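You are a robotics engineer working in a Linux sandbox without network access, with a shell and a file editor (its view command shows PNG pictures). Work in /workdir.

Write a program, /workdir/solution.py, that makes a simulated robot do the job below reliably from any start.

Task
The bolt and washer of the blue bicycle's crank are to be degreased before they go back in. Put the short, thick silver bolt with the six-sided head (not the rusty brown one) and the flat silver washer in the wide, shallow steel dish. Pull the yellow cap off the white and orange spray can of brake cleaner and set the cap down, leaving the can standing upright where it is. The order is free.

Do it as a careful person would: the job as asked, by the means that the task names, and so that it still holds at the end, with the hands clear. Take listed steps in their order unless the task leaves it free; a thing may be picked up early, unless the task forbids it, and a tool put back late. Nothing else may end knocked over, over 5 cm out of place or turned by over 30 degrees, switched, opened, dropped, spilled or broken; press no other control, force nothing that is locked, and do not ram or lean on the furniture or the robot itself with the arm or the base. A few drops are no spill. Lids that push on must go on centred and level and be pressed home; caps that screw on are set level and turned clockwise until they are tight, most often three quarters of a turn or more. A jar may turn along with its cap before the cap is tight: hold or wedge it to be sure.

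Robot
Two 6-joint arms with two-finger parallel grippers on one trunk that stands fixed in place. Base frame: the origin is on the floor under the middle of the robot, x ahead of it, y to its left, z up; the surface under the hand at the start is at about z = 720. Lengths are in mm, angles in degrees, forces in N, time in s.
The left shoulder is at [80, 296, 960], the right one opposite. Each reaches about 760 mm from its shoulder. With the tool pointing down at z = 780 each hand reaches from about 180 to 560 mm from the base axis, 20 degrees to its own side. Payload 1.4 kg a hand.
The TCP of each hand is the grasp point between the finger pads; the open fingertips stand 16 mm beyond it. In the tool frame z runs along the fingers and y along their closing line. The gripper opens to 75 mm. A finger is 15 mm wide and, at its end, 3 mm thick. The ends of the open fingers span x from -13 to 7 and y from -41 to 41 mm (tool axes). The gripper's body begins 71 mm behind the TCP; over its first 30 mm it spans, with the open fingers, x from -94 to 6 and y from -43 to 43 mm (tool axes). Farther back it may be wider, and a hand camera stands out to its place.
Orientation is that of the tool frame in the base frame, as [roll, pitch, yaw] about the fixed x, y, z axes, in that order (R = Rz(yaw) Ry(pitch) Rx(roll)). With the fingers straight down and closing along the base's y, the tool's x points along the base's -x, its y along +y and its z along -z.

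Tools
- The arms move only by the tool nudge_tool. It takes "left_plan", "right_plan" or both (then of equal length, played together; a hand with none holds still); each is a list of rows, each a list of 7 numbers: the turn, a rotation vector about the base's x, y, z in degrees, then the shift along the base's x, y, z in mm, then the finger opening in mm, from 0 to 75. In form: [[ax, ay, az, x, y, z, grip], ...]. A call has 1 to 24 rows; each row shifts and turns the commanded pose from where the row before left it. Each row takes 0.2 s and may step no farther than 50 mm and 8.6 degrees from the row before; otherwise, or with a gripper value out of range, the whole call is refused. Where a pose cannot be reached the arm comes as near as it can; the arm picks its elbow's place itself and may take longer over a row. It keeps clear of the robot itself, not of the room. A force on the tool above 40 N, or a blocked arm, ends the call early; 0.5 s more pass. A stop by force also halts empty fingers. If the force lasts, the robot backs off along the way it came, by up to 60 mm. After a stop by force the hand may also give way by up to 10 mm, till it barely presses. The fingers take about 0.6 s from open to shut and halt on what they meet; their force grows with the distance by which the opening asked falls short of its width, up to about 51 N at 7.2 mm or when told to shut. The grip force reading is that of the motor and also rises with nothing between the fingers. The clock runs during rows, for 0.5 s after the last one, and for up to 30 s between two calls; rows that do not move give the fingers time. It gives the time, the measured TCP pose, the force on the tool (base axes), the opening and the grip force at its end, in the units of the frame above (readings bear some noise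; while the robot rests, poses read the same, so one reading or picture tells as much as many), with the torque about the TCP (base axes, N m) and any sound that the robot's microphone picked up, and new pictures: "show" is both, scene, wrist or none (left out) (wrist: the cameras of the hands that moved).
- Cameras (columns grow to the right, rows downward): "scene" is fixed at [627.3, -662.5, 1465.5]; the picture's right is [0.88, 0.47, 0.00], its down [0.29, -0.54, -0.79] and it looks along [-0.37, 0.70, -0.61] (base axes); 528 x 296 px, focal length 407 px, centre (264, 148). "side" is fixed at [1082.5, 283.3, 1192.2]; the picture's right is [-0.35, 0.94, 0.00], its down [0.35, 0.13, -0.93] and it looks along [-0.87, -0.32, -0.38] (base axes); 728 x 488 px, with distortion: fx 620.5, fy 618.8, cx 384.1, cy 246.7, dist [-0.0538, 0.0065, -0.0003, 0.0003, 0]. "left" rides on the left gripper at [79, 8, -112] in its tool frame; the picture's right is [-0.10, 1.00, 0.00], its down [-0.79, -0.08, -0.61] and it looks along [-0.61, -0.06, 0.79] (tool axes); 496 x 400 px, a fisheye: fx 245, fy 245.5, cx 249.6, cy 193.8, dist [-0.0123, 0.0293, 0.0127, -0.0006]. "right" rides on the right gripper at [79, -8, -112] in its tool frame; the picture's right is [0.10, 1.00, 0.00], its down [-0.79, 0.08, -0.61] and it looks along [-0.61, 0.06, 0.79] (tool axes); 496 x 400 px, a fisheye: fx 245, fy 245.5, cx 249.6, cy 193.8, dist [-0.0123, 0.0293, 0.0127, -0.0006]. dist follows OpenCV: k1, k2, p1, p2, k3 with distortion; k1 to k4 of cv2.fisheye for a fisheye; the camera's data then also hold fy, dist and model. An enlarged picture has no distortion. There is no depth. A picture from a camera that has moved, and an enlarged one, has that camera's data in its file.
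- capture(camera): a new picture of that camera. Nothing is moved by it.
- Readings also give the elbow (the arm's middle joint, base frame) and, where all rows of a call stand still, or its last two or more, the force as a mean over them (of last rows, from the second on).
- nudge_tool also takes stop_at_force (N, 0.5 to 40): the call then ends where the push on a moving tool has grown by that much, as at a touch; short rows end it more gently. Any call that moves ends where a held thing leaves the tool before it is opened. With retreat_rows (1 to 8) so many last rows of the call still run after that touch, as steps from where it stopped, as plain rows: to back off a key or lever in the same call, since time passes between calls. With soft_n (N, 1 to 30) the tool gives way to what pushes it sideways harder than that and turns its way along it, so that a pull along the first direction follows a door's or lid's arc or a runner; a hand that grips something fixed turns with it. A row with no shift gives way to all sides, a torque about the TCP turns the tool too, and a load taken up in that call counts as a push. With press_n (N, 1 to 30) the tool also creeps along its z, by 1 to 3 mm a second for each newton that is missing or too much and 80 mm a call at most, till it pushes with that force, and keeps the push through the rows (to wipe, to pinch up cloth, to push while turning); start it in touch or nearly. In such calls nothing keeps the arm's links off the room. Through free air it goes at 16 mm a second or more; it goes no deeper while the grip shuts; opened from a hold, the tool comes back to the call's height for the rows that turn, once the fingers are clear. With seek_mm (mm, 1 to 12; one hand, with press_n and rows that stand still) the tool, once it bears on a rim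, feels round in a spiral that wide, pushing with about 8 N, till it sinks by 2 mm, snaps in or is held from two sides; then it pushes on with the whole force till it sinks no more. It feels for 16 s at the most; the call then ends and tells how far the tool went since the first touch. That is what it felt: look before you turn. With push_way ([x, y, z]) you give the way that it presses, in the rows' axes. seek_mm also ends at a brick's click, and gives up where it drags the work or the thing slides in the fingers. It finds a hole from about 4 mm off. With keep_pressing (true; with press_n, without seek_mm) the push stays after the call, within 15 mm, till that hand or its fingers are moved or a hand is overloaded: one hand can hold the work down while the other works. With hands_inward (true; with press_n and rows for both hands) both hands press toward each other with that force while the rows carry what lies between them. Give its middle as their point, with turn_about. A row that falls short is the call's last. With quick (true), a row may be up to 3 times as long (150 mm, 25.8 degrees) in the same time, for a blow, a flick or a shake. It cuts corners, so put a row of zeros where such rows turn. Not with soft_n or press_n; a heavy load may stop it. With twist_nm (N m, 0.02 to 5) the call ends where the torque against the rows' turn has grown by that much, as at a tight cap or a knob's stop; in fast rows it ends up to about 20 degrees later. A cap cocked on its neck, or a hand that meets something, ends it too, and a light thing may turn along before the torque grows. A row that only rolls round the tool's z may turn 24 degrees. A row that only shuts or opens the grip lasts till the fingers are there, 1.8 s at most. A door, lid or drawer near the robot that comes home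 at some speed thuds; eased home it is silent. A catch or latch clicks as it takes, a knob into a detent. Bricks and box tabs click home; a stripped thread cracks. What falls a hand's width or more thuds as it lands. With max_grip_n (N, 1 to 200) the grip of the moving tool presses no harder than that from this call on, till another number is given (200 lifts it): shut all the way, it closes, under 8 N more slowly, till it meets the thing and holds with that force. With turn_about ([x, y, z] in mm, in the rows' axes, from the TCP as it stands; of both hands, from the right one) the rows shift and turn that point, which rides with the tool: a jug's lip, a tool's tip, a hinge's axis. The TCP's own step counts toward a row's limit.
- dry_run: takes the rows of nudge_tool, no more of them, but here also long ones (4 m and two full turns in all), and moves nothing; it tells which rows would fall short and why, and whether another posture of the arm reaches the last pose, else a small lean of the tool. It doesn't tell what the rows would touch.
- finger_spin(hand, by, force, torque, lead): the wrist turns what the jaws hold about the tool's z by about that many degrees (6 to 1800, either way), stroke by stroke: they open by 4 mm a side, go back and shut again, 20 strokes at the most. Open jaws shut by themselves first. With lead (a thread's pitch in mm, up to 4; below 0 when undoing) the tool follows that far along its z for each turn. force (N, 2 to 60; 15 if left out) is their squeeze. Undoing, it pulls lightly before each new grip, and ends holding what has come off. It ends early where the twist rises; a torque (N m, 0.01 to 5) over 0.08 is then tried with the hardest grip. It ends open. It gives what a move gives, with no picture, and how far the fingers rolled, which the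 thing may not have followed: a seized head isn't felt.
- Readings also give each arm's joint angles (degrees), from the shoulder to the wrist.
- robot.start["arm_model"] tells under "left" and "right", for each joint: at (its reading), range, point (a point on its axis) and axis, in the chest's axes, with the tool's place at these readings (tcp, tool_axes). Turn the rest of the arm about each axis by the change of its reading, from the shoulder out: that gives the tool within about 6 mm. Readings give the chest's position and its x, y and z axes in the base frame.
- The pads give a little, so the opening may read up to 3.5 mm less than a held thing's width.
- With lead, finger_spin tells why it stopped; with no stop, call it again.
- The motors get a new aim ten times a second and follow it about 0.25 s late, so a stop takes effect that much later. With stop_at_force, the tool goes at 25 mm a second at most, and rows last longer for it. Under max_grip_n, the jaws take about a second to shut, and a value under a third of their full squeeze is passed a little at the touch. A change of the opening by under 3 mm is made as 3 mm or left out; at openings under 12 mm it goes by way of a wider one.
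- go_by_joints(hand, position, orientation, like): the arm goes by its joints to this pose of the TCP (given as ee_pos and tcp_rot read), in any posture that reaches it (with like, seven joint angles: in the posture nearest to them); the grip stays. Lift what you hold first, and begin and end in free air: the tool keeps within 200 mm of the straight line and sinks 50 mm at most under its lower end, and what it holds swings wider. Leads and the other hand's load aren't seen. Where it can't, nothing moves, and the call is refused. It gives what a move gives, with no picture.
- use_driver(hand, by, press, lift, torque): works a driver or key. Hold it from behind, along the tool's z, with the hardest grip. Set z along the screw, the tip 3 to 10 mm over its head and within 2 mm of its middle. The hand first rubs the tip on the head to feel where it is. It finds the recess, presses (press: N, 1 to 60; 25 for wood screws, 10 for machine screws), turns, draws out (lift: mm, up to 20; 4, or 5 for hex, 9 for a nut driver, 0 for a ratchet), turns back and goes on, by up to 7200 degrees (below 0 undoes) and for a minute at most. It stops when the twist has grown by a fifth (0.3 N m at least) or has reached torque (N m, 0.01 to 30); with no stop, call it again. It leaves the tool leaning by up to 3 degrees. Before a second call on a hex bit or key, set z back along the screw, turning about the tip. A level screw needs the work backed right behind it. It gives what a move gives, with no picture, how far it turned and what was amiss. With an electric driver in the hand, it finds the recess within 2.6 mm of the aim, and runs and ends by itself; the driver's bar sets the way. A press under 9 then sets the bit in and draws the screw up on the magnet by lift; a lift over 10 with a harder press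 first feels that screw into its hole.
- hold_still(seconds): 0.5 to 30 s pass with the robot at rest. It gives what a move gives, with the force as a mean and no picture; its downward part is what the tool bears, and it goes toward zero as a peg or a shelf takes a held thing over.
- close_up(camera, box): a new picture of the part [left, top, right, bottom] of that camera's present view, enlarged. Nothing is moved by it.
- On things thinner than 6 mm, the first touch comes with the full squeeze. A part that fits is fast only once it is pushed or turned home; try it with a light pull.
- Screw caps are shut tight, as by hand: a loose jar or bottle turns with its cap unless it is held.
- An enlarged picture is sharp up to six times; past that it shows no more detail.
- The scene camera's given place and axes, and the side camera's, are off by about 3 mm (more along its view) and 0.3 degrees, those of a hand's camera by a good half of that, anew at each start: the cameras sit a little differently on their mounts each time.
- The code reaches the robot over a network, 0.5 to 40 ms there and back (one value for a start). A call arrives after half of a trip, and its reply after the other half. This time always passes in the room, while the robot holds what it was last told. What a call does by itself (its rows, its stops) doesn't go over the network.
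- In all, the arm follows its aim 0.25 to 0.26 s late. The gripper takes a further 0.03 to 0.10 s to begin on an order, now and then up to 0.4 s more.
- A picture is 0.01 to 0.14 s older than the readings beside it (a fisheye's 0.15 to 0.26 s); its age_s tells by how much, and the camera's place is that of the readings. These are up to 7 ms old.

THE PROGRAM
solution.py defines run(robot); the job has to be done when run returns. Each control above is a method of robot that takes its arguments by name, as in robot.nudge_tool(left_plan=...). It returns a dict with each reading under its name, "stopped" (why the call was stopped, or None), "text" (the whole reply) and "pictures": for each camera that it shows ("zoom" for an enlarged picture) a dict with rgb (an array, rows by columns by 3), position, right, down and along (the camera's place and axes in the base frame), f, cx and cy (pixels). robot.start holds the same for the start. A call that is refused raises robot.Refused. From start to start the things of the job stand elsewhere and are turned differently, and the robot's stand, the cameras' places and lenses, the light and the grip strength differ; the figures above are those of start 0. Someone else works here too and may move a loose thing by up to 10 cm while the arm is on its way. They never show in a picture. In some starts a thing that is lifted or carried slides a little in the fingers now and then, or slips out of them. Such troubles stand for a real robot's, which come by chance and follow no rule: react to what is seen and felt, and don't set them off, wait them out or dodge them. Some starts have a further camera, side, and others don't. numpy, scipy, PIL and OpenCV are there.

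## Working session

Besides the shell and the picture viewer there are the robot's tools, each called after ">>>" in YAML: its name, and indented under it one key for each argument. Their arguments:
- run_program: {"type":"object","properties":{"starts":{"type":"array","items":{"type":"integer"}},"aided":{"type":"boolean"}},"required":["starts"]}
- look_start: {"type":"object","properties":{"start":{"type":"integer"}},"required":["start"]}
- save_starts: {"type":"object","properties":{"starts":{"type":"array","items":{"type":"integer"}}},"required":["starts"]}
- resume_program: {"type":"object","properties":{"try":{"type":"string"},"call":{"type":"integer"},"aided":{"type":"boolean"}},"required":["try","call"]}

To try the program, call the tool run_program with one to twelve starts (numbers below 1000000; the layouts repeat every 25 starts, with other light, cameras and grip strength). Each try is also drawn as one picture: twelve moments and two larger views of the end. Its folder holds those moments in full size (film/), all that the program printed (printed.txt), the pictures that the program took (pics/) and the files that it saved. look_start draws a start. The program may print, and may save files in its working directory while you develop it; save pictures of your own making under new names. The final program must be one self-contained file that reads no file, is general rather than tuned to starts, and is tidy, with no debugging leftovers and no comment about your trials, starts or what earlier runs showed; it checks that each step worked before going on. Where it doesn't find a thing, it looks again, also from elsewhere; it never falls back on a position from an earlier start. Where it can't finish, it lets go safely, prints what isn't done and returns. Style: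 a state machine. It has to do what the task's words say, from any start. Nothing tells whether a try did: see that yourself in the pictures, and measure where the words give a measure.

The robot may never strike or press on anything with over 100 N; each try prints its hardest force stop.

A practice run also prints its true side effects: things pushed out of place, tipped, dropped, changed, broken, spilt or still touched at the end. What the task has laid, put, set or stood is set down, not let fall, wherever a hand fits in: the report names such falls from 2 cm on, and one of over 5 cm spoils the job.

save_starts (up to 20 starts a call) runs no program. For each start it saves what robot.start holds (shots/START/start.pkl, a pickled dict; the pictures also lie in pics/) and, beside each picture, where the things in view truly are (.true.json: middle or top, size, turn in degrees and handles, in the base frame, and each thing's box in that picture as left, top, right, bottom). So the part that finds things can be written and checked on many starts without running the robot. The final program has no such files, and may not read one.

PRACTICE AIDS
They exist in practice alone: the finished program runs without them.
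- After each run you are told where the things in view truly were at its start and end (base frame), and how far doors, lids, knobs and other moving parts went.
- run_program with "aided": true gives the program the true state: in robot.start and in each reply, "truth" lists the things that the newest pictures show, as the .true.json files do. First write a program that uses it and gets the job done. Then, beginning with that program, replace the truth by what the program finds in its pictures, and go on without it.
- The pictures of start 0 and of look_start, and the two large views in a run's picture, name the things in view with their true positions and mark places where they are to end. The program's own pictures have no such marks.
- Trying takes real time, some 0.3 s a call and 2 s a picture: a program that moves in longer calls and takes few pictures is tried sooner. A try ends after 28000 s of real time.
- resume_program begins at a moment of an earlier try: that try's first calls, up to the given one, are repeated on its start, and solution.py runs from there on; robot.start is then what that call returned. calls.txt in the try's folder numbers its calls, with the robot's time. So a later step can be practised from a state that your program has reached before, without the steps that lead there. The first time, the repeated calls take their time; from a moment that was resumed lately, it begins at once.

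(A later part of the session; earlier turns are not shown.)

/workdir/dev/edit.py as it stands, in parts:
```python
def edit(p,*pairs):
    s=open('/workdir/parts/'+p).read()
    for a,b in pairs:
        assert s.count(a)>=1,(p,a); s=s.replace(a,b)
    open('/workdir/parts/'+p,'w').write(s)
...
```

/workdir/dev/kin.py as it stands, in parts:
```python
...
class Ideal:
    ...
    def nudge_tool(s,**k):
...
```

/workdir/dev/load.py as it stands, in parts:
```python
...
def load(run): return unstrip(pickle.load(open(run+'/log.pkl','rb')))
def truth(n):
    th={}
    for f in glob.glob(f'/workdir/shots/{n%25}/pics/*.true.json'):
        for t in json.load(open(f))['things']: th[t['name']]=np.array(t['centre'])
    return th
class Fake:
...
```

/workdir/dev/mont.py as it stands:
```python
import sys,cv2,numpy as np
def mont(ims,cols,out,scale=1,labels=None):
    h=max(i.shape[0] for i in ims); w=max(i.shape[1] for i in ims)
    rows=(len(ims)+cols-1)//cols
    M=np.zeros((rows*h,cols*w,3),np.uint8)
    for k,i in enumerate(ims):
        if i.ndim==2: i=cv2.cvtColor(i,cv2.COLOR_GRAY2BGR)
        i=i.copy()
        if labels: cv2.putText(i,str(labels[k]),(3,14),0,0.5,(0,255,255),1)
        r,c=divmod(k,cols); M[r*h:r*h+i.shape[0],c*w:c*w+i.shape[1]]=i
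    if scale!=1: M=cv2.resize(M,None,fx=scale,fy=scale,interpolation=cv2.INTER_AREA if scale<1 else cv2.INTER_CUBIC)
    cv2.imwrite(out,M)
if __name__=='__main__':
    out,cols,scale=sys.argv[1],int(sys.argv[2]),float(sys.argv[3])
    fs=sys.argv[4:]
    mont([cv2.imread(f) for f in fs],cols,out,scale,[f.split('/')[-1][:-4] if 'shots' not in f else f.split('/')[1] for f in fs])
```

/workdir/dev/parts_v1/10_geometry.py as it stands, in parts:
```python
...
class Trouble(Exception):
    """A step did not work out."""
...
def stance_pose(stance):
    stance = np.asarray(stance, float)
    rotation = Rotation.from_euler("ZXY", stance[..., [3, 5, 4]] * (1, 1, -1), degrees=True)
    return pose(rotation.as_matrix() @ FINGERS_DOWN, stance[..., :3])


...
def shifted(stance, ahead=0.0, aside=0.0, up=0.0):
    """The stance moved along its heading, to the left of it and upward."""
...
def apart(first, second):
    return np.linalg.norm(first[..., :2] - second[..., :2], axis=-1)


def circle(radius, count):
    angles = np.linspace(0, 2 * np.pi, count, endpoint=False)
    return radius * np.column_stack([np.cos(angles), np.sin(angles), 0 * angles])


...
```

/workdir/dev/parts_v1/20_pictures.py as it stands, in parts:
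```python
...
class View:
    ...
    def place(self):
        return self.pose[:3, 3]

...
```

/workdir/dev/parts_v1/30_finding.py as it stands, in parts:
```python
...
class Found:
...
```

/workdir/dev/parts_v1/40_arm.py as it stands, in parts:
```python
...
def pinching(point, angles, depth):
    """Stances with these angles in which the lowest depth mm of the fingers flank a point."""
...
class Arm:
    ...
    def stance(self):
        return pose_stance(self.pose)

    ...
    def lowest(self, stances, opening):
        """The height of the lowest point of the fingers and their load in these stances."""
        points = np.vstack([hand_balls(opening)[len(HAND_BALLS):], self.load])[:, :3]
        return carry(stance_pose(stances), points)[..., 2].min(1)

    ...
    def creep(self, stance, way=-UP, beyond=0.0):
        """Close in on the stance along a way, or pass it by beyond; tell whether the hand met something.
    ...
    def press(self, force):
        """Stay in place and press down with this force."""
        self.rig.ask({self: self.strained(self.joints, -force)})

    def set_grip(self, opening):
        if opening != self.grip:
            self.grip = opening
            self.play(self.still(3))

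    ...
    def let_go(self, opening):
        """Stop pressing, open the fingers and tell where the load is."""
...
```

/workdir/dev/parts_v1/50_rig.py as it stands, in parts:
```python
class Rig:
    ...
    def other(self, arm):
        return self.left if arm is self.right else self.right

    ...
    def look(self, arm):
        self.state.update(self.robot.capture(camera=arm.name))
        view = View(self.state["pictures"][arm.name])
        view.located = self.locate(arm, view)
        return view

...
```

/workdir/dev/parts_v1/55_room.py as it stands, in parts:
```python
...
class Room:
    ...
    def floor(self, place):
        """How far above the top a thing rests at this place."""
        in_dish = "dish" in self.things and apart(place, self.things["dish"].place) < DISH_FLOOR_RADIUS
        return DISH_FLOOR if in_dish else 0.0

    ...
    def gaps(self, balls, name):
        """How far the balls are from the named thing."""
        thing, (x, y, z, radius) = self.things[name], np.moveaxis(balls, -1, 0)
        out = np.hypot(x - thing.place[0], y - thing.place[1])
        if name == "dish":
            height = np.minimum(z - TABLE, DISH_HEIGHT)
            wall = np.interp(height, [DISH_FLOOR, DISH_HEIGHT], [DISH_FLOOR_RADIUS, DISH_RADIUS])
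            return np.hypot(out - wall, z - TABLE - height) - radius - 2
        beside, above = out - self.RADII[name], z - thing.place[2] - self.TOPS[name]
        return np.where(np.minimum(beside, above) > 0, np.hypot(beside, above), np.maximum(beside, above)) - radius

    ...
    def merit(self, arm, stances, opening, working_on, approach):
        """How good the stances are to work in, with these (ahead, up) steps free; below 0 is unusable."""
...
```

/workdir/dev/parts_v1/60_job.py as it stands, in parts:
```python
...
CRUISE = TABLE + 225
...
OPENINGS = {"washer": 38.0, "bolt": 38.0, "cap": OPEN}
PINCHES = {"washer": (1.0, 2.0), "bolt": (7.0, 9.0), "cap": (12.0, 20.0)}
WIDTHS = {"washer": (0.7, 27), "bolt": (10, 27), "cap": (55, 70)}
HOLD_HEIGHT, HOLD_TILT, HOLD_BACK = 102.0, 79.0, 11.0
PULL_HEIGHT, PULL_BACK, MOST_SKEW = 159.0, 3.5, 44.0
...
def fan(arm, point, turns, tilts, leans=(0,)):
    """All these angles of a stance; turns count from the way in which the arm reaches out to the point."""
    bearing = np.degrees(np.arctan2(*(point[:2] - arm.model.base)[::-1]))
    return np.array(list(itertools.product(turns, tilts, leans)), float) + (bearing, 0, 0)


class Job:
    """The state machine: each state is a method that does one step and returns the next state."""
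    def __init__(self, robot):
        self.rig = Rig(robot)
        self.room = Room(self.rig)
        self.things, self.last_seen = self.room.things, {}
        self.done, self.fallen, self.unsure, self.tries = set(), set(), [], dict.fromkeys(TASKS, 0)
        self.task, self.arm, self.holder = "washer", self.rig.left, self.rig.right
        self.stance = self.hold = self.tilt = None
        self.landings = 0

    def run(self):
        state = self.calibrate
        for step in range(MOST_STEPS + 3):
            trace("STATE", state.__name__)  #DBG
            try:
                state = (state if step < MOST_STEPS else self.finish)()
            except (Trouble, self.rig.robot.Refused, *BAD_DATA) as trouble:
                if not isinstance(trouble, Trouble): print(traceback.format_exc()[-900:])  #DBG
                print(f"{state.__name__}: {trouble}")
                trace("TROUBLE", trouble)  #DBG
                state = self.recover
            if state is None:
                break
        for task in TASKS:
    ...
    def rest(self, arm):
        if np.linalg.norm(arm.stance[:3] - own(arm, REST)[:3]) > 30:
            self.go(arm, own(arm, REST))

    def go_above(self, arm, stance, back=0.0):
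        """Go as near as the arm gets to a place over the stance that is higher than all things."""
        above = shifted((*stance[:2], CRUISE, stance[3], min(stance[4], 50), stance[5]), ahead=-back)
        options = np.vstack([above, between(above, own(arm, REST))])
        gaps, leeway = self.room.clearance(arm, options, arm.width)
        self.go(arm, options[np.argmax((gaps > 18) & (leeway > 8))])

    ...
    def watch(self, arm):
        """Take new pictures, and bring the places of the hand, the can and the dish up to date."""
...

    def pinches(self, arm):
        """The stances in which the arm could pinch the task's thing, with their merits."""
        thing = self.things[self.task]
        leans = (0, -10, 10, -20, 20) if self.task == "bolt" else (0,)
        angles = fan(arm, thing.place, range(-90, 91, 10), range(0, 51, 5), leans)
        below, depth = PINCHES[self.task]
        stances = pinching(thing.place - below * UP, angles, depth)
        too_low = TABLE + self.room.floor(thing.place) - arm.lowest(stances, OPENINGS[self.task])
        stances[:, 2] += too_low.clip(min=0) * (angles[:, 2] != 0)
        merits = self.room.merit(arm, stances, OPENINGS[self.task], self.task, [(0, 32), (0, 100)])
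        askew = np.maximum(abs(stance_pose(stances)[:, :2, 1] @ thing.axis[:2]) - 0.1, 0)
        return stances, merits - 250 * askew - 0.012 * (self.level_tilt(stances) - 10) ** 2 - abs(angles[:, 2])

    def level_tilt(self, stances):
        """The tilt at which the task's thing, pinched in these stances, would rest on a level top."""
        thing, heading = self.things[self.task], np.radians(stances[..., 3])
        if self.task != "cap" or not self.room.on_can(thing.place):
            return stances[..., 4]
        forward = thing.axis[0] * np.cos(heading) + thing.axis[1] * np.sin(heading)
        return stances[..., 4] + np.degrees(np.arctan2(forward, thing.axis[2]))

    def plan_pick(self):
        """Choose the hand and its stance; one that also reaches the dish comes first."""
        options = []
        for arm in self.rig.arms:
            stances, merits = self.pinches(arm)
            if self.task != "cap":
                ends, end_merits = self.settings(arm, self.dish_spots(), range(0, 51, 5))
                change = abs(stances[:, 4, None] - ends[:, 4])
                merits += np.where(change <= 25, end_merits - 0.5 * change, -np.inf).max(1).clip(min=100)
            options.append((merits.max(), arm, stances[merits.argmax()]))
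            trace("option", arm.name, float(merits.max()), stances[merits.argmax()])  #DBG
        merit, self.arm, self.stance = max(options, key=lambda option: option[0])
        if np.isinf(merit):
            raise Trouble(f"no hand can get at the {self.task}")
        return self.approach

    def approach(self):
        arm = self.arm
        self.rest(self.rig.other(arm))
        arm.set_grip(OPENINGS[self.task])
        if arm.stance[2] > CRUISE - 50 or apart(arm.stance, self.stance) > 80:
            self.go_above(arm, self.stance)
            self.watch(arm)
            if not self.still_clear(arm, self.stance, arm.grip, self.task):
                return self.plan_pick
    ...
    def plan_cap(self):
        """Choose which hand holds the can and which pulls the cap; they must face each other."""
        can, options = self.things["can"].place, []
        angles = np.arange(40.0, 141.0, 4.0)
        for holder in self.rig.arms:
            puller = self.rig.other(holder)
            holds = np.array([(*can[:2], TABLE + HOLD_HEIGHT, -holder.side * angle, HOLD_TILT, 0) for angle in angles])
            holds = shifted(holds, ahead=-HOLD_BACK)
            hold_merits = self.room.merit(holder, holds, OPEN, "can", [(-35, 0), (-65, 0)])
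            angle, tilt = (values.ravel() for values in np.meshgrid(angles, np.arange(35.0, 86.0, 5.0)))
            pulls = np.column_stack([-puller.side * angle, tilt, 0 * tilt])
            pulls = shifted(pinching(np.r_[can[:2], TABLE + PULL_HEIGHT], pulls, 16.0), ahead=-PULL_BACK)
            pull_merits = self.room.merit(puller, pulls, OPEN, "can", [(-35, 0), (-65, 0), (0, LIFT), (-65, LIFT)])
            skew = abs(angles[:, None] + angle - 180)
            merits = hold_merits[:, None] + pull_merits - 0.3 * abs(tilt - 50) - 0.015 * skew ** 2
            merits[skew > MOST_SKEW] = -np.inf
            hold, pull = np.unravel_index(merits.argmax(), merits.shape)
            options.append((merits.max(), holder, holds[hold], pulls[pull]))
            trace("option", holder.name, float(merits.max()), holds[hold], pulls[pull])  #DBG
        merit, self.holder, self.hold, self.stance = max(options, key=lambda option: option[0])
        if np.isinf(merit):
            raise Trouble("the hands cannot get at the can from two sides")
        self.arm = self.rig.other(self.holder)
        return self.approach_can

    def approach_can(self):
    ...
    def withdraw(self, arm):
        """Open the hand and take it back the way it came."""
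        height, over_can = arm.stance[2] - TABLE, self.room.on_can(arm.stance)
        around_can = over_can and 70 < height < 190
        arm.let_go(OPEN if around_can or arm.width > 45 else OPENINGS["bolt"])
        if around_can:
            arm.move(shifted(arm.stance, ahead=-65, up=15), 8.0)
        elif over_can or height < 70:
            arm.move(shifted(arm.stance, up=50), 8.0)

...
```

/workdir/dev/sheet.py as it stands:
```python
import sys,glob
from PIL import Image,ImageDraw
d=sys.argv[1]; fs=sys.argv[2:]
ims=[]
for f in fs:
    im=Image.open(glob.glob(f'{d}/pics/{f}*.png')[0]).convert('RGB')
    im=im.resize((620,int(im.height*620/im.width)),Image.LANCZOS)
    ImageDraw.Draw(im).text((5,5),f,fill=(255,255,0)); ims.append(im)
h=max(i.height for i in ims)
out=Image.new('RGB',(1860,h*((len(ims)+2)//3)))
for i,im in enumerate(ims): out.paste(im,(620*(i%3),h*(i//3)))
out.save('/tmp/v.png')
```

>>> resume_program:
  try: "048_start213"
  call: 261

```text
start 213: the program ran to its end; ended at 244 s after 12 calls; force stops 0; side effects: crank bolt is still touched; picture: runs/049_start213/film.png
truly, at the start (base frame, mm): crank bolt middle [483.0, -62.0, 732.0], turned 60.0 degrees; parts dish middle [430.0, 242.0, 741.0], turned -174.0 degrees; 22 mm washer middle [437.0, 67.0, 721.0], turned 108.0 degrees; brake cleaner can middle [592.0, -17.0, 801.0], turned 79.0 degrees; open tin middle [330.0, -490.0, 757.0], turned -90.0 degrees; pedal middle [413.0, -641.0, 730.0], turned -10.0 degrees; pedal platform middle [410.0, -654.0, 730.0], turned to 0.0 degrees (shut 0.0, open 360.0); lid middle [592.0, -17.0, 873.0], turned 79.0 degrees; screwdriver middle [708.0, 211.0, 728.0], turned -152.0 degrees
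truly, at the end (base frame, mm): crank bolt middle [547.0, -69.0, 731.0], turned -132.0 degrees; parts dish middle [430.0, 242.0, 741.0], turned -174.0 degrees; 22 mm washer middle [417.0, 239.0, 735.0], turned 109.0 degrees; brake cleaner can middle [592.0, -17.0, 801.0], turned 79.0 degrees; lid middle [592.0, -17.0, 873.0], turned 79.0 degrees; pliers handle middle [677.0, -164.0, 725.0], turned to 0.0 degrees (shut 0.0, open 28.0); black pliers middle [675.0, -175.0, 725.0], turned 10.0 degrees; pliers handle middle [668.0, -220.0, 726.0], turned to 0.0 degrees (shut 0.0, open 28.0); red pliers middle [673.0, -242.0, 726.0], turned 2.0 degrees; steel pin middle [729.0, 51.0, 723.0], turned -177.0 degrees; 13 mm spanner middle [641.0, -290.0, 723.0], turned -177.0 degrees; socket wrench middle [803.0, -22.0, 730.0], turned -168.0 degrees; screwdriver middle [708.0, 211.0, 728.0], turned -152.0 degrees; crank dust cap middle [792.0, 84.0, 724.0], turned -90.0 degrees; steel pipe middle [847.0, -84.0, 732.0], turned -157.0 degrees; 10 mm spanner middle [780.0, 128.0, 723.0], turned 152.0 degrees
truly, parts that move: pedal platform turns from 0 (shut) to 360 (open) degrees: 0 at the start, 0 to 0 on the way, 0 at the end; pliers handle turns from 0 (shut) to 28 (open) degrees: 0 at the start, 0 to 0 on the way, 0 at the end; pliers handle turns from 0 (shut) to 28 (open) degrees: 0 at the start, 0 to 0 on the way, 0 at the end; pliers handle turns from 0 (shut) to 28 (open) degrees: 0 at the start, 0 to 0 on the way, 0 at the end
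{'right_ee_pos': [540.8, -69.3, 746.8], 'right_tcp_rot': [-153.1, 39.2, -56.2], 'right_ft_force': [-1.4, 0.0, 2.0], 'right_moment': [0.04, 0.04, 0.04], 'right_gripper_width': 38.1, 'right_grasp_force': 0.1, 'right_elbow': [289.9, -229.1, 1105.9]}
{'right_ee_pos': [542.3, -69.0, 747.3], 'right_tcp_rot': [-152.6, 38.9, -55.9], 'right_ft_force': [1.4, 0.1, 0.7], 'right_mean force': [1.35, 0.01, 0.92], 'right_moment': [0.03, 0.06, 0.01], 'right_gripper_width': 29.9, 'right_grasp_force': 0.0, 'right_elbow': [289.9, -229.1, 1105.9]}
{'right_ee_pos': [542.5, -69.5, 747.1], 'right_tcp_rot': [-152.6, 38.9, -55.9], 'right_ft_force': [-0.1, -1.2, 0.9], 'right_mean force': [0.31, 0.1, 1.69], 'right_moment': [0.01, 0.07, 0.0], 'right_gripper_width': 24.0, 'right_grasp_force': 0.0, 'right_elbow': [290.0, -229.2, 1105.0]}
{'right_ee_pos': [542.6, -69.1, 747.1], 'right_tcp_rot': [-152.5, 38.9, -55.8], 'right_ft_force': [1.3, -0.8, 1.8], 'right_mean force': [1.34, -0.02, 1.6], 'right_moment': [-0.06, 0.1, 0.0], 'right_gripper_width': 18.2, 'right_grasp_force': 1.0, 'right_elbow': [290.0, -229.2, 1105.0]}
{'right_ee_pos': [542.7, -69.2, 747.0], 'right_tcp_rot': [-152.5, 38.9, -55.9], 'right_ft_force': [-3.3, -0.5, 2.5], 'right_mean force': [-2.94, -0.95, 2.29], 'right_moment': [-0.02, -0.08, 0.0], 'right_gripper_width': 16.8, 'right_grasp_force': 48.3, 'right_elbow': [290.0, -229.2, 1105.0]}
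{'right_ee_pos': [542.7, -69.2, 747.0], 'right_tcp_rot': [-152.5, 38.9, -55.9], 'right_ft_force': [-4.6, -0.9, 2.5], 'right_mean force': [-3.91, -0.78, 1.92], 'right_moment': [-0.01, -0.09, -0.03], 'right_gripper_width': 16.8, 'right_grasp_force': 48.5, 'right_elbow': [290.0, -229.2, 1105.0]}
```

```bash
cd /workdir; ls runs/049_start213/pics | grep png | tr '\n' ' '; cat > solution.py <<'E'
def run(robot):
    s = robot.start
    def show(s): print({k: s[k] for k in s if k.startswith("right") and "joint" not in k})
    show(s)
    robot.close_up(camera="right", box=[190, 100, 310, 220])
    show(robot.nudge_tool(right_plan=[[0, 0, 0, 0, 0, 0, 0]] * 2))
    robot.close_up(camera="right", box=[190, 100, 310, 220])
E
```

```text
288_right.png 289_zoom.png 291_zoom.png 293_zoom.png 295_zoom.png 297_zoom.png 299_zoom.png 
```

>>> resume_program:
  try: "048_start213"
  call: 262

```text
start 213: the program ran to its end; ended at 242 s after 3 calls; force stops 0; side effects: none; picture: runs/050_start213/film.png
truly, at the start (base frame, mm): crank bolt middle [483.0, -62.0, 732.0], turned 60.0 degrees; parts dish middle [430.0, 242.0, 741.0], turned -174.0 degrees; 22 mm washer middle [437.0, 67.0, 721.0], turned 108.0 degrees; brake cleaner can middle [592.0, -17.0, 801.0], turned 79.0 degrees; open tin middle [330.0, -490.0, 757.0], turned -90.0 degrees; pedal middle [413.0, -641.0, 730.0], turned -10.0 degrees; pedal platform middle [410.0, -654.0, 730.0], turned to 0.0 degrees (shut 0.0, open 360.0); lid middle [592.0, -17.0, 873.0], turned 79.0 degrees; screwdriver middle [708.0, 211.0, 728.0], turned -152.0 degrees
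truly, at the end (base frame, mm): crank bolt middle [568.0, -63.0, 728.0], turned -116.0 degrees; parts dish middle [430.0, 242.0, 741.0], turned -174.0 degrees; 22 mm washer middle [417.0, 239.0, 735.0], turned 109.0 degrees; brake cleaner can middle [592.0, -17.0, 801.0], turned 79.0 degrees; lid middle [592.0, -17.0, 873.0], turned 79.0 degrees; pliers handle middle [677.0, -164.0, 725.0], turned to 0.0 degrees (shut 0.0, open 28.0); black pliers middle [675.0, -175.0, 725.0], turned 10.0 degrees; pliers handle middle [668.0, -220.0, 726.0], turned to 0.0 degrees (shut 0.0, open 28.0); red pliers middle [673.0, -242.0, 726.0], turned 2.0 degrees; steel pin middle [729.0, 51.0, 723.0], turned -177.0 degrees; 13 mm spanner middle [641.0, -290.0, 723.0], turned -177.0 degrees; socket wrench middle [803.0, -22.0, 730.0], turned -168.0 degrees; crank dust cap middle [792.0, 84.0, 724.0], turned -90.0 degrees; screwdriver middle [708.0, 211.0, 728.0], turned -152.0 degrees; steel pipe middle [847.0, -84.0, 732.0], turned -157.0 degrees; 10 mm spanner middle [780.0, 128.0, 723.0], turned 152.0 degrees
truly, parts that move: pedal platform turns from 0 (shut) to 360 (open) degrees: 0 at the start, 0 to 0 on the way, 0 at the end; pliers handle turns from 0 (shut) to 28 (open) degrees: 0 at the start, 0 to 0 on the way, 0 at the end; pliers handle turns from 0 (shut) to 28 (open) degrees: 0 at the start, 0 to 0 on the way, 0 at the end
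{'right_ee_pos': [549.8, -66.8, 757.2], 'right_tcp_rot': [-149.9, 38.5, -54.1], 'right_ft_force': [-0.4, -1.2, 3.3], 'right_mean force': [-0.67, -0.74, 2.33], 'right_moment': [0.07, -0.04, 0.03], 'right_gripper_width': 0.0, 'right_grasp_force': 42.4, 'right_elbow': [288.0, -230.0, 1109.1]}
{'right_ee_pos': [549.7, -66.8, 757.1], 'right_tcp_rot': [-149.9, 38.5, -54.2], 'right_ft_force': [-0.8, -0.3, 2.6], 'right_mean force': [-1.12, -0.79, 2.83], 'right_moment': [0.09, -0.07, 0.07], 'right_gripper_width': 0.0, 'right_grasp_force': 42.4, 'right_elbow': [288.0, -230.0, 1109.1]}
```

```bash
cd /workdir; python3 dev/sheet.py runs/049_start213 289_ 291_ 293_ 295_ 297_ 299_; cp /tmp/v.png /tmp/v1.png; ls runs/050_start213/pics; python3 - <<'E'
from PIL import Image
import glob
a=Image.open('/tmp/v1.png'); b=Image.open(sorted(glob.glob('/workdir/runs/050_start213/pics/*zoom.png'))[0]).convert('RGB').resize((620,620))
a.paste(b,(1240,620)); a.resize((1395,930)).save('/tmp/v.png')
E
```

```text
290_zoom.json
290_zoom.png
292_zoom.json
292_zoom.png
```

View /tmp/v.png

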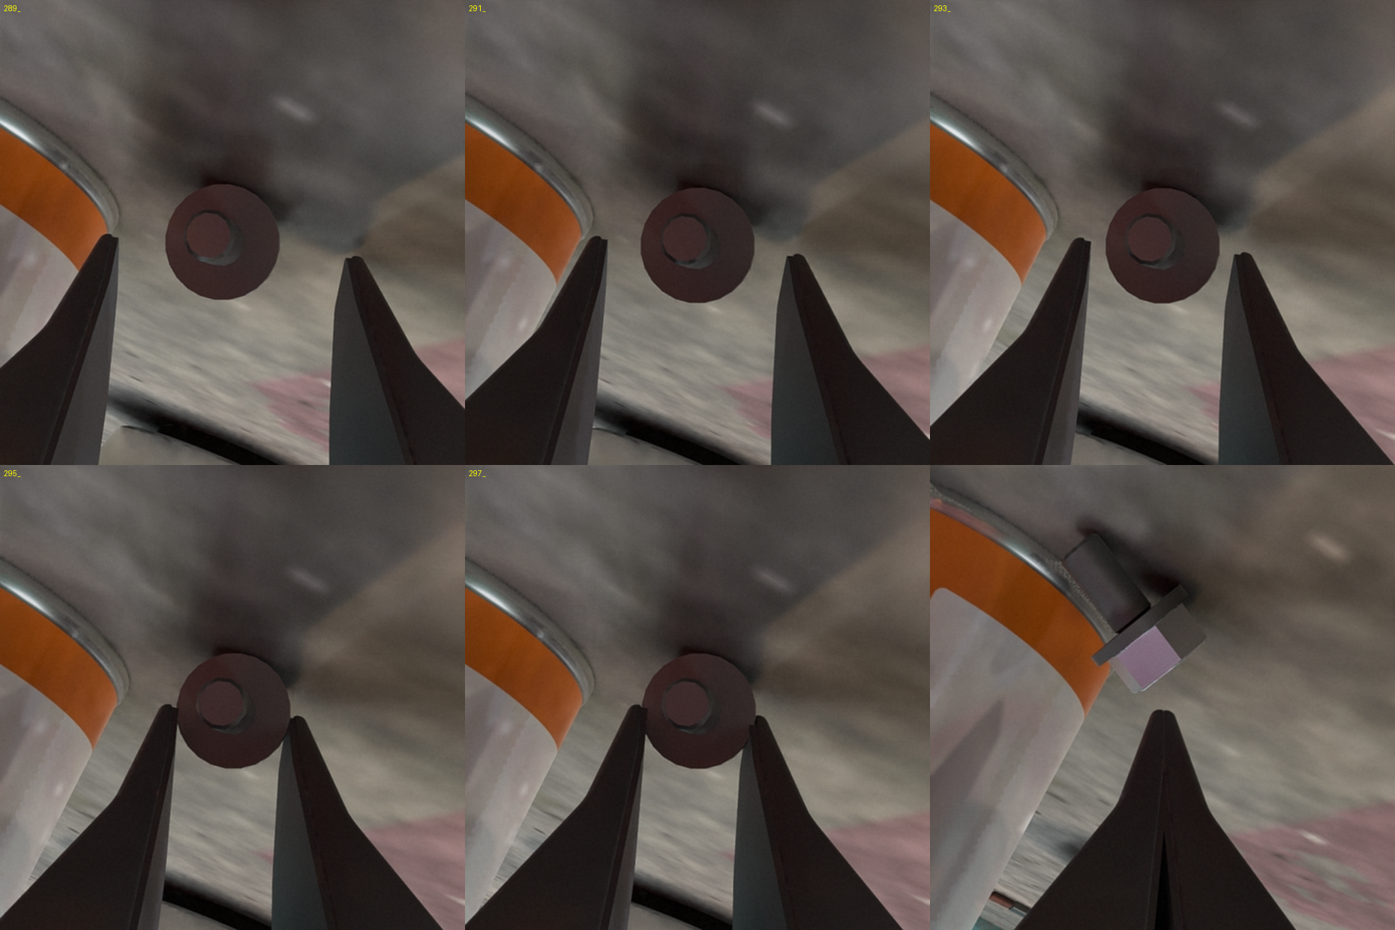

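```bash
cd /workdir; cp dev/final_v1.py solution.py; cat dev/kin.py; cat dev/edit.py; cat dev/mk.sh; cat dev/e8.py; ls shots | head -40 | tr '\n' ' '
```

```text
# ideal-kinematics test of the planning: kin.py first last [shuffle seed]
exec(open('dev/load.py').read())
import io,contextlib
TR=[]
def trace(*a): TR.append(' '.join(str(x) for x in a))
def keep(*a,**k): pass
class Ideal:
    class Refused(Exception): pass
    def __init__(s,n,world):
        s.start=Fake(n).start; s.world=world; s.held={}; s.job=None; s.worst=(99,''); s.lee=(99,''); s.rows=0; s.high=0
        s.cmd={a:pose(Rotation.from_euler('xyz',s.start[a+'_tcp_rot'],degrees=True).as_matrix(),s.start[a+'_ee_pos']) for a in('left','right')}
        s.w={'left':75.,'right':75.}; s.act=dict(s.cmd)
    def nudge_tool(s,**k):
        out={'stopped':None,'text':''}
        for a in('left','right'):
            rows=k.get(a+'_plan')
            if not rows: continue
            arm=getattr(s.job.rig,a); assert len(rows)<=24; frames=[]
            for r in rows:
                r=np.array(r); assert np.linalg.norm(r[:3])<8.6 and np.linalg.norm(r[3:6])<50; s.rows+=1
                s.cmd[a]=moved(s.cmd[a],r[:6]); p=s.cmd[a].copy()
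                pts=carry(p,np.vstack([hand_balls(s.w[a])[len(HAND_BALLS):,:3],arm.load[:,:3]]))
                fl=TABLE+(DISH_FLOOR if apart(p[:3,3],s.world['dish'])<63 else 0)
                p[2,3]+=max(0,fl-pts[:,2].min()); s.act[a]=p; frames.append(p)
                if r[6]>0:
                    s.w[a]=r[6]
                    if a in s.held:
                        n,off=s.held.pop(a)
                        if n!='can':
                            q=carry(p,off[None])[0]; s.world[n]=np.r_[q[:2],fl+LOOSE[n].lies[0][0]]
                elif a not in s.held:
                    n=min(s.world,key=lambda n:np.linalg.norm(s.world[n]-p[:3,3])+99*(n=='dish'))
                    s.w[a]={'washer':18,'bolt':13,'can':65,'cap':65}[n]; s.held[a]=(n,carry(np.linalg.inv(p),s.world[n][None])[0])
            g,l=s.job.room.clearance(arm,np.array([pose_stance(f) for f in frames]),s.w[a],'can' if s.job.now in('hold_can','grip_cap','pull_cap','lift_cap') else s.job.task if s.job.now in ('descend','pinch','set_down','approach') else None)
            s.worst=min(s.worst,(round(g.min(),1),s.job.now+' '+a)); s.lee=min(s.lee,(round(l.min(),1),s.job.now+' '+a))
            if len(arm.load) and s.job.task!='cap': s.high=max(s.high,max(f[2,3] for f in frames)-TABLE)
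            out.update({a+'_ee_pos':p[:3,3],a+'_tcp_rot':Rotation.from_matrix(p[:3,:3]).as_euler('xyz',degrees=True),a+'_gripper_width':s.w[a]})
        return out
class Bare:
    unlike=0
    def highest(s,v,p,r): return np.where((p[...,0]>270+r)&(p[...,0]<560-r),.1,.6)
class T(Job):
    def calibrate(s):
        s.rig.map=Bare(); s.rig.look=lambda arm:type('V',(),{'located':True,'place':(arm.pose@arm.mount)[:3,3]}); s.rig.left.sightings=[1]; return s.survey
    def survey(s):
        for a in s.rig.arms: s.go(a,own(a,LOOKOUTS[0]))
        for n in s.missing(): s.things[n]=Found(s.rig.robot.world[n].copy(),AX.get(n,UP),1.)
        return s.choose
    def watch(s,arm): return type('V',(),{'place':(arm.pose@arm.mount)[:3,3]})
    def sight(s,v,r=0):
        s.things[s.task]=Found(s.rig.robot.world[s.task].copy(),AX.get(s.task,UP),1.); return s.things[s.task]
    def check_cap(s):
        s.go_above(s.arm,(*s.arm.stance[:4],15,0),back=60); s.done.add('cap'); return s.choose
def follow(views,shape,place,reach,rise=0): return Found(place,UP,1.),1
_tr=trace
def trace(*a):
    if a[0]=='STATE': J.now=a[1]
    _tr(*a)
if __name__=='__main__':
  for n in range(int(sys.argv[1]),int(sys.argv[2])):
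    t=truth(n); AX={}
    W={'can':np.r_[t['brake cleaner can'][:2],808],'dish':np.r_[t['parts dish'][:2],762],'washer':np.r_[t['22 mm washer'][:2],721],'bolt':np.r_[t['crank bolt'][:2],735]}
    note=''
    if len(sys.argv)>3:
        rng=np.random.default_rng(int(sys.argv[3])*100+n); k=sys.argv[4] if len(sys.argv)>4 else rng.choice(list(W))
        while True:
            a=rng.uniform(0,6.28); q=W[k]+rng.uniform(50,100)*np.array([np.cos(a),np.sin(a),0])
            if all(apart(q,W[o])>Room.RADII[k]+Room.RADII[o]+15 for o in W if o!=k) and q[0]>230+Room.RADII[k]: break
        W[k]=q; note='%s->%s'%(k,q[:2].round())
        if k=='bolt': a=rng.uniform(0,6.28); AX['bolt']=np.array([.93*np.cos(a),.93*np.sin(a),.36]); q[2]=729.3
    W['cap']=W['can']+(0,0,65)
    R=Ideal(n,W); J=R.job=T(R); TR.clear(); t0=time.time(); b=io.StringIO()
    with contextlib.redirect_stdout(b): J.run()
    print(n,note,'done',len(J.done),'tries',list(J.tries.values()),'gap',R.worst,'lee',R.lee,'high %.0f rows %d %.0fs'%(R.high,R.rows,time.time()-t0),'|'.join(b.getvalue().splitlines()[:3]),flush=True)
    open('/tmp/kin_%d.txt'%n,'w').write('\n'.join(l for l in TR if not l.startswith('creep')))
def edit(p,*pairs):
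    s=open('/workdir/parts/'+p).read()
    for a,b in pairs:
        assert s.count(a)>=1,(p,a); s=s.replace(a,b)
    open('/workdir/parts/'+p,'w').write(s)
def cut(p,a,b):
    s=open('/workdir/parts/'+p).read(); i=s.index(a); return s[i:s.index(b,i)]
#!/bin/bash
# dev/mk.sh MODEL PRE
cd /workdir; (cat dev/model$1.py; echo "PRE=$2"; cat dev/e12_base.py /tmp/exp.py) > /tmp/x.py; dev/build.sh /tmp/x.py
class Faulty(Job):
    def slip(self):
        arm=self.arm; print("INJECTED slip of",self.task,"at",arm.stance.round())
        self.faults.pop(self.task)
        arm.grip=float(arm.width+4 if self.task=="cap" else arm.width+9); arm.play(arm.still(2))
        for a in self.rig.arms: a.press(0.0)
        arm.grip=0.0; arm.play(arm.still(3)); raise Trouble("slip")
    def lift_cap(self):
        if self.faults.get("cap")=="lift": self.slip()
        return Job.lift_cap(self)
    def carry(self):
        f=self.faults.get(self.task)
        if f=="carry":
            self.watch(self.arm); route=self.room.route(self.arm,shifted(self.destination(),up=45)); self.arm.move(route[:max(1,int(len(route)*self.rng.uniform(.3,.9)))])
        if f: self.slip()
        return Job.carry(self)
def MAIN(robot):
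    J=Faulty(robot); J.rng=np.random.default_rng(int(abs(robot.start["left_ee_pos"][0])*10))
    J.faults={"cap":"lift","bolt":J.rng.choice(["lift","carry"]),"washer":J.rng.choice(["lift","carry","",""])}
    J.run()
0 1 10 106 107 11 116 119 12 13 14 15 16 17 18 19 2 20 21 22 23 24 25 26 27 28 29 3 30 31 32 33 34 35 36 37 38 39 4 5 
```

```bash
cd /workdir; cat dev/load.py; cat > dev/feas.py <<'E'
# feasibility of pinches around the can / dish: feas.py start thing centre
exec(open('dev/load.py').read())
def trace(*a): pass
def keep(*a,**k): pass
n=int(sys.argv[1]); task=sys.argv[2]; centre=sys.argv[3]; t=truth(n)
J=Job(Fake(n)); J.task=task
J.things['can']=Found(np.r_[t['brake cleaner can'][:2],808],UP,1.); J.things['dish']=Found(np.r_[t['parts dish'][:2],762],UP,1.)
print('can',J.things['can'].place,'dish',J.things['dish'].place)
rs=(44,50,56,62,70,80,95,110) if centre=='can' else (72,80,86,92,100,110,125)
print('az  ',*['%8d'%r for r in rs])
for az in range(0,360,30):
    row=[]
    for r in rs:
        p=J.things[centre].place[:2]+r*np.array([np.cos(np.radians(az)),np.sin(np.radians(az))])
        J.things[task]=Found(np.r_[p,729.3 if task=='bolt' else 721],UP,1.)
        st,m=map(np.concatenate,zip(*[J.pinches(a) for a in J.rig.arms]))
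        ok=np.isfinite(m); up=ok&(st[:,5]==0)
        cover=len(set(np.round(st[up,3]%180/15).astype(int)%12))
        row.append('%3d %d %2d'%(up.sum(),min(9,(ok&(abs(st[:,5])==10)).sum()),cover))
    print('%3d '%az,*row,sep='|',flush=True)
E
(python3 dev/feas.py 13 bolt can > /tmp/f1.txt & python3 dev/feas.py 2 bolt can > /tmp/f2.txt; wait; python3 dev/feas.py 13 bolt dish > /tmp/f3.txt) 2>&1 | tail; cat /tmp/f[123].txt
```

```text
import glob,pickle,json,time,sys
def trace(*a): pass
for f in sorted(glob.glob('/workdir/parts/*.py')): exec(compile(open(f).read(),f,'exec'))
exec(open('/workdir/dev/mont.py').read().split("if __name__")[0])
np.set_printoptions(suppress=True,linewidth=200,precision=2)
def unstrip(o):
    if isinstance(o,tuple) and len(o)==2 and isinstance(o[0],str) and o[0]=='View':
        v=View.__new__(View); v.__dict__.update(o[1]); return v
    if isinstance(o,dict): return {k:unstrip(v) for k,v in o.items()}
    if isinstance(o,list): return [unstrip(v) for v in o]
    return o
def load(run): return unstrip(pickle.load(open(run+'/log.pkl','rb')))
def truth(n):
    th={}
    for f in glob.glob(f'/workdir/shots/{n%25}/pics/*.true.json'):
        for t in json.load(open(f))['things']: th[t['name']]=np.array(t['centre'])
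    return th
class Fake:
    def __init__(s,n): s.start=pickle.load(open(f'/workdir/shots/{n}/start.pkl','rb'))
can [592. -17. 808.] dish [430. 242. 762.]
az         44       50       56       62       70       80       95      110
  0 |  0 0  0|  0 0  0|  0 0  0|  0 0  0|  0 0  0|  0 0  0|  0 0  0|  0 0  0
 30 |  0 0  0|  0 0  0|  0 0  0|  0 0  0|  0 0  0|  0 0  0|  0 0  0|  0 0  0
 60 |  0 0  0|  0 0  0|  0 0  0|  0 0  0|  0 2  0|  0 9  0| 12 9  4| 13 9  5
 90 |  0 0  0|  0 0  0|  0 0  0|  0 3  0|  2 8  2|  5 9  3| 26 9  7| 36 9  8
120 |  0 0  0|  0 0  0|  0 0  0|  0 1  0|  3 9  3|  7 9  4| 44 9 10| 87 9 12
150 |  0 0  0|  0 0  0|  0 0  0|  4 9  3| 11 9  4| 22 9  5| 78 9 11|130 9 12
180 |  0 0  0|  0 0  0|  0 0  0|  5 9  3| 16 9  5| 32 9  6| 84 9 12|168 9 12
210 |  0 0  0|  0 0  0|  0 0  0|  3 9  3| 10 9  5| 22 9  7| 79 9 12|137 9 12
240 |  0 0  0|  0 0  0|  0 0  0|  2 8  1|  8 9  5| 16 9  5| 56 9 11|102 9 12
270 |  0 0  0|  0 0  0|  0 0  0|  1 3  1|  3 9  2|  7 9  3| 32 9  7| 48 9  7
300 |  0 0  0|  0 0  0|  0 0  0|  0 0  0|  0 3  0|  0 9  0| 15 9  4| 18 9  5
330 |  0 0  0|  0 0  0|  0 0  0|  0 0  0|  0 0  0|  0 0  0|  1 0  1|  1 3  1
can [ 416. -100.  808.] dish [378. 261. 762.]
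az         44       50       56       62       70       80       95      110
  0 |  0 0  0|  0 0  0|  0 1  0|  0 4  0|  2 7  2|  6 9  4| 88 9  9|104 9  9
 30 |  0 0  0|  0 0  0|  0 0  0|  0 1  0|  1 6  1|  6 9  3|100 9  9|108 9  9
 60 |  0 0  0|  0 0  0|  0 3  0|  2 9  2|  7 9  5| 15 9  7|148 9 11|188 9 11
 90 |  0 0  0|  0 0  0|  0 3  0|  2 9  1| 10 9  6| 26 9  7|148 9 12|223 9 12
120 |  0 0  0|  0 0  0|  0 2  0|  3 9  2| 12 9  6| 28 9  8|132 9 12|211 9 12
150 |  0 0  0|  0 0  0|  0 2  0|  5 9  3| 16 9  6| 28 9  6|109 9 10|159 9 10
180 |  0 0  0|  0 0  0|  0 0  0|  4 9  1|  9 9  5| 14 9  5| 86 9  9|139 9  8
210 |  0 0  0|  0 0  0|  0 1  0|  3 9  3| 12 9  5| 17 9  5| 85 9 10|119 9 10
240 |  0 0  0|  0 0  0|  0 0  0|  2 7  1|  8 9  5| 17 9  7| 80 9 12|140 9 12
270 |  0 0  0|  0 0  0|  0 1  0|  3 8  3|  7 9  4| 18 9  6| 87 9 12|126 9 12
300 |  0 0  0|  0 0  0|  0 1  0|  1 4  1|  3 9  2| 10 9  4| 77 9 10|111 9 10
330 |  0 0  0|  0 0  0|  0 3  0|  0 6  0|  1 9  1|  8 9  2| 76 9  9|110 9  9
can [592. -17. 808.] dish [430. 242. 762.]
az         72       80       86       92      100      110      125
  0 | 24 9  1|  0 0  0|  0 0  0|  4 9  2| 17 9  5| 34 9  6|118 9 12
 30 | 16 9  1|  0 0  0|  0 0  0|  4 9  3| 19 9  3| 43 9  7|112 9 12
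 60 | 20 9  3|  0 0  0|  0 0  0|  4 9  2| 16 9  5| 30 9  5|102 9 12
 90 | 18 9  3|  0 0  0|  0 0  0|  2 6  1|  8 9  2| 25 9  5| 94 9 12
120 | 20 9  3|  0 0  0|  0 0  0|  0 0  0|  3 9  2| 27 9  8|105 9 12
150 | 19 9  1|  0 0  0|  0 0  0|  8 9  3| 17 9  3| 36 9  6|103 9 12
180 | 26 9  3|  0 0  0|  0 0  0|  0 0  0|  4 9  2| 42 9 11|134 9 12
210 | 17 9  1|  0 0  0|  0 2  0| 16 9  3| 38 9  4| 78 9 10|179 9 12
240 | 22 9  3|  0 0  0|  0 0  0| 17 9  3| 56 9  5|122 9 10|253 9 12
270 | 22 9  3|  0 0  0|  0 1  0| 12 9  3| 42 9  5| 90 9  8|216 9 12
300 | 20 9  2|  0 0  0|  0 0  0|  4 9  3| 20 9  4| 60 9  9|168 9 12
330 | 18 9  3|  0 0  0|  0 0  0|  4 9  2| 20 9  5| 38 9  7|129 9 12
```

```bash
cd /workdir; python3 - <<'E'
exec(open('dev/edit.py').read())
edit('55_room.py',
("""            return np.hypot(out - wall, z - TABLE - height) - radius - 2
""","""            under_floor = (out < wall) & (height < DISH_FLOOR / 2)
            return np.hypot(out - wall, z - TABLE - height) * ~under_floor - radius - 2
"""))
edit('60_job.py',
("""WIDTHS = {"washer": (0.7, 27), "bolt": (10, 27), "cap": (55, 70)}
""","""WIDTHS = {"washer": (0.7, 27), "bolt": (4.5, 27), "cap": (55, 70)}
SHOVE, RUN_UPS = 50.0, {"washer": 0.0, "bolt": 20.0}
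"""),
("""        self.stance = self.hold = self.tilt = None
        self.landings = 0
""","""        self.stance = self.hold = self.tilt = self.way = None
        self.opening, self.landings = OPEN, 0
"""),
("""    def pinches(self, arm):
        \"\"\"The stances in which the arm could pinch the task's thing, with their merits.\"\"\"
        thing = self.things[self.task]
        leans = (0, -10, 10, -20, 20) if self.task == "bolt" else (0,)
        angles = fan(arm, thing.place, range(-90, 91, 10), range(0, 51, 5), leans)
        below, depth = PINCHES[self.task]
        stances = pinching(thing.place - below * UP, angles, depth)
        too_low = TABLE + self.room.floor(thing.place) - arm.lowest(stances, OPENINGS[self.task])
        stances[:, 2] += too_low.clip(min=0) * (angles[:, 2] != 0)
        merits = self.room.merit(arm, stances, OPENINGS[self.task], self.task, [(0, 32), (0, 100)])
        askew = np.maximum(abs(stance_pose(stances)[:, :2, 1] @ thing.axis[:2]) - 0.1, 0)
        return stances, merits - 250 * askew - 0.012 * (self.level_tilt(stances) - 10) ** 2 - abs(angles[:, 2])
""","""    def pinches(self, arm, thing):
        \"\"\"The stances in which the arm could pinch the task's thing, with their merits.

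        Leaning fingers cannot get as low as upright ones, and squeeze out what they grip too high.
        \"\"\"
        leans = (0, -10, 10, -20, 20) if self.task == "bolt" else (0,)
        angles = fan(arm, thing.place, range(-90, 91, 10), range(0, 52, 4), leans)
        below, depth = PINCHES[self.task]
        stances = pinching(thing.place - below * UP, angles, depth)
        too_low = TABLE + self.room.floor(thing.place) - arm.lowest(stances, OPENINGS[self.task])
        raised = too_low.clip(min=0) * (angles[:, 2] != 0)
        stances, raised = shifted(stances, up=raised)[raised < 3], raised[raised < 3]
        merits = self.room.merit(arm, stances, OPENINGS[self.task], self.task, [(0, 32), (0, 100)])
        askew = np.maximum(abs(stance_pose(stances)[:, :2, 1] @ thing.axis[:2]) - 0.1, 0)
        merits -= 250 * askew + 10 * raised + abs(stances[:, 5])
        return stances, merits - 0.012 * (self.level_tilt(stances) - 10) ** 2
"""),
("""            stances, merits = self.pinches(arm)
""","""            stances, merits = self.pinches(arm, self.things[self.task])
"""),
("""        if np.isinf(merit):
            raise Trouble(f"no hand can get at the {self.task}")
        return self.approach

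    def approach(self):
        arm = self.arm
        self.rest(self.rig.other(arm))
        arm.set_grip(OPENINGS[self.task])
        if arm.stance[2] > CRUISE - 50 or apart(arm.stance, self.stance) > 80:
            self.go_above(arm, self.stance)
            self.watch(arm)
""","""        self.opening = OPENINGS[self.task]
        return self.approach if np.isfinite(merit) else self.plan_shove

    def shoves(self, arm, way):
        \"\"\"The stances from which shut fingers could shove the task's part this way, with their merits.

        The fingertips start behind the bolt, or in the washer's hole.
        \"\"\"
        place, run_up = self.things[self.task].place, RUN_UPS[self.task]
        angles = fan(arm, place, range(-90, 91, 15), range(0, 46, 15), (0, -18, 18, -36, 36))
        stances = pinching(np.r_[place[:2], TABLE + self.room.floor(place)] - run_up * way, angles, 1.0)
        merits = [self.room.merit(arm, stances + np.r_[gone * way, 0, 0, 0], 0.0, self.task, [(0, 32), (0, 100)])
                  for gone in np.linspace(0, run_up + SHOVE, 4)]
        return stances, np.min(merits, 0) - 0.3 * abs(angles[:, 2])

    def plan_shove(self):
        \"\"\"A part that lies too near the can or the dish to be pinched is shoved into the open.\"\"\"
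        thing, options = self.things[self.task], []
        for way in circle(1.0, 12) if self.task in RUN_UPS else ():
            shoved = replace(thing, place=thing.place + SHOVE * way)
            gain = max(self.pinches(arm, replace(shoved, axis=UP))[1].max() for arm in self.rig.arms)
            for arm in self.rig.arms:
                stances, merits = self.shoves(arm, way)
                options.append((merits.max() + max(gain, 0), arm, stances[merits.argmax()], way))
                trace("shove option", arm.name, way, float(gain), float(merits.max()), stances[merits.argmax()])  #DBG
        options = [option for option in options if np.isfinite(option[0])]
        if not options:
            raise Trouble(f"no hand can get at the {self.task}")
        _, self.arm, self.stance, self.way = max(options, key=lambda option: option[0])
        self.opening = 0.0
        return self.approach

    def approach(self):
        arm = self.arm
        self.rest(self.rig.other(arm))
        if arm.grip != self.opening or arm.stance[2] > CRUISE - 50 or apart(arm.stance, self.stance) > 80:
            self.go_above(arm, self.stance)
            arm.set_grip(self.opening)
            self.watch(arm)
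"""),
("""        self.landings = 0
        return self.descend

""","""        self.landings = 0
        return self.descend if self.opening else self.shove

    def shove(self):
        arm = self.arm
        arm.creep(self.stance, beyond=8.0)
        arm.press(3.0)
        trace("down", arm.stance - self.stance)  #DBG
        self.rig.look(arm)  #DBG
        arm.creep(np.r_[self.stance[:2], arm.stance[2] - 0.5, self.stance[3:]]
                  + np.r_[(RUN_UPS[self.task] + SHOVE) * self.way, 0, 0, 0], self.way)
        self.rig.look(arm)  #DBG
        return self.recover

"""),
("""        self.arm = self.rig.other(self.holder)
        return self.approach_can
""","""        self.arm, self.opening = self.rig.other(self.holder), OPEN
        return self.approach_can
"""),
("""        around_can = over_can and 70 < height < 190
        arm.let_go(OPEN if around_can or arm.width > 45 else OPENINGS["bolt"])
        if around_can:
""","""        arm.let_go(max(self.opening, arm.grip))
        if self.task == "cap" and over_can and 70 < height < 190:
"""))
E
sed -i 's/J.pinches(a)/J.pinches(a,J.things[task])/' dev/feas.py
cat > dev/feas2.py <<'E'
# feasibility of shoves: feas2.py start thing centre
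exec(open('dev/load.py').read())
def trace(*a): pass
def keep(*a,**k): pass
n=int(sys.argv[1]); task=sys.argv[2]; centre=sys.argv[3]; t=truth(n)
J=Job(Fake(n)); J.task=task
J.things['can']=Found(np.r_[t['brake cleaner can'][:2],808],UP,1.); J.things['dish']=Found(np.r_[t['parts dish'][:2],762],UP,1.)
print(task,'can',J.things['can'].place,'dish',J.things['dish'].place)
rs=(43,50,58,70) if centre=='can' else (75,82,90)
for az in range(0,360,45):
    row=[]
    for r in rs:
        p=J.things[centre].place[:2]+r*np.array([np.cos(np.radians(az)),np.sin(np.radians(az))])
        J.things[task]=Found(np.r_[p,729.3 if task=='bolt' else 721],UP,1.)
        t0=time.time()
        if J.plan_pick()==J.approach: row.append('%3d pinch t%2d l%3d         '%(r,*J.stance[4:])); continue
        try:
            J.plan_shove(); row.append('%3d way%4d t%2d l%3d %s %2.0fs'%(r,(np.degrees(np.arctan2(J.way[1],J.way[0]))-az+180)%360-180,*J.stance[4:],J.arm.name[0],time.time()-t0))
        except Trouble: row.append('%3d none                   '%r)
    print('%3d '%az,*row,sep='|',flush=True)
E
(python3 dev/feas2.py 13 bolt can > /tmp/f1.txt & python3 dev/feas2.py 2 washer can > /tmp/f2.txt; wait; python3 dev/feas2.py 13 bolt dish > /tmp/f3.txt & python3 dev/feas2.py 2 washer dish > /tmp/f4.txt; wait) 2>&1 | tail; cat /tmp/f[1234].txt
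```

```text
bolt can [592. -17. 808.] dish [430. 242. 762.]
  0 | 43 none                   | 50 none                   | 58 none                   | 70 none                   
 45 | 43 none                   | 50 none                   | 58 way  75 t 0 l-36 l  3s| 70 pinch t48 l-10         
 90 | 43 way  90 t30 l-36 l  5s| 50 way  90 t30 l-36 l  5s| 58 pinch t48 l  0         | 70 pinch t44 l  0         
135 | 43 way  75 t30 l-36 r  6s| 50 way  75 t30 l-36 l  7s| 58 pinch t48 l  0         | 70 pinch t44 l  0         
180 | 43 way  90 t30 l 36 l  6s| 50 way  60 t30 l-36 r  4s| 58 pinch t48 l  0         | 70 pinch t44 l  0         
225 | 43 way -75 t30 l 36 r  5s| 50 way -75 t30 l 36 r  6s| 58 pinch t48 l  0         | 70 pinch t44 l  0         
270 | 43 way -90 t30 l 36 r  5s| 50 way -60 t30 l 36 r  5s| 58 pinch t48 l  0         | 70 pinch t44 l  0         
315 | 43 none                   | 50 way-105 t 0 l 36 r  3s| 58 way -75 t 0 l 36 r  3s| 70 pinch t48 l 10         
washer can [ 416. -100.  808.] dish [378. 261. 762.]
  0 | 43 none                   | 50 way -30 t 0 l 36 r  6s| 58 way -30 t 0 l 36 r  6s| 70 pinch t 0 l  0         
 45 | 43 way  15 t30 l-36 l  7s| 50 way  45 t30 l-36 l  7s| 58 way  15 t15 l-36 l  7s| 70 pinch t44 l  0         
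 90 | 43 way   0 t15 l-36 l  8s| 50 way   0 t30 l-36 l  6s| 58 way   0 t 0 l-36 l  5s| 70 pinch t 0 l  0         
135 | 43 way  14 t15 l-36 r  7s| 50 way -15 t15 l-36 r  8s| 58 way -15 t 0 l-36 r  8s| 70 pinch t44 l  0         
180 | 43 way   0 t30 l 36 l  7s| 50 way   0 t30 l 36 l  8s| 58 way -60 t 0 l 36 l  8s| 70 pinch t 0 l  0         
225 | 43 way  15 t30 l 36 l  7s| 50 way  45 t15 l 36 r  7s| 58 way -15 t 0 l 36 r  7s| 70 pinch t44 l  0         
270 | 43 way  29 t30 l 36 r  6s| 50 way  29 t30 l 36 r  6s| 58 way  29 t 0 l 36 r  6s| 70 pinch t44 l  0         
315 | 43 way -15 t30 l 36 r  6s| 50 way  15 t30 l 36 r  6s| 58 way  45 t15 l 36 r  6s| 70 pinch t44 l  0         
bolt can [592. -17. 808.] dish [430. 242. 762.]
  0 | 75 none                   | 82 none                   | 90 pinch t 0 l  0         
 45 | 75 none                   | 82 none                   | 90 pinch t 0 l  0         
 90 | 75 none                   | 82 none                   | 90 pinch t 0 l  0         
135 | 75 none                   | 82 none                   | 90 pinch t36 l  0         
180 | 75 none                   | 82 way  90 t30 l-36 r  9s| 90 way  90 t30 l-36 r  9s
225 | 75 none                   | 82 none                   | 90 pinch t36 l  0         
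270 | 75 none                   | 82 way  90 t30 l 36 r  9s| 90 pinch t 0 l  0         
315 | 75 none                   | 82 none                   | 90 pinch t 0 l  0         
washer can [ 416. -100.  808.] dish [378. 261. 762.]
  0 | 75 none                   | 82 none                   | 90 pinch t 0 l  0         
 45 | 75 none                   | 82 none                   | 90 pinch t 0 l  0         
 90 | 75 none                   | 82 none                   | 90 way -90 t30 l-18 l  5s
135 | 75 none                   | 82 none                   | 90 way  45 t 0 l-18 l  5s
180 | 75 none                   | 82 way  90 t45 l-18 r  6s| 90 way  60 t 0 l 18 l  6s
225 | 75 none                   | 82 way  45 t 0 l 36 l  7s| 90 pinch t44 l  0         
270 | 75 none                   | 82 way   0 t45 l 18 l  7s| 90 pinch t 0 l  0         
315 | 75 none                   | 82 way  15 t45 l 18 r  6s| 90 pinch t 0 l  0         
```

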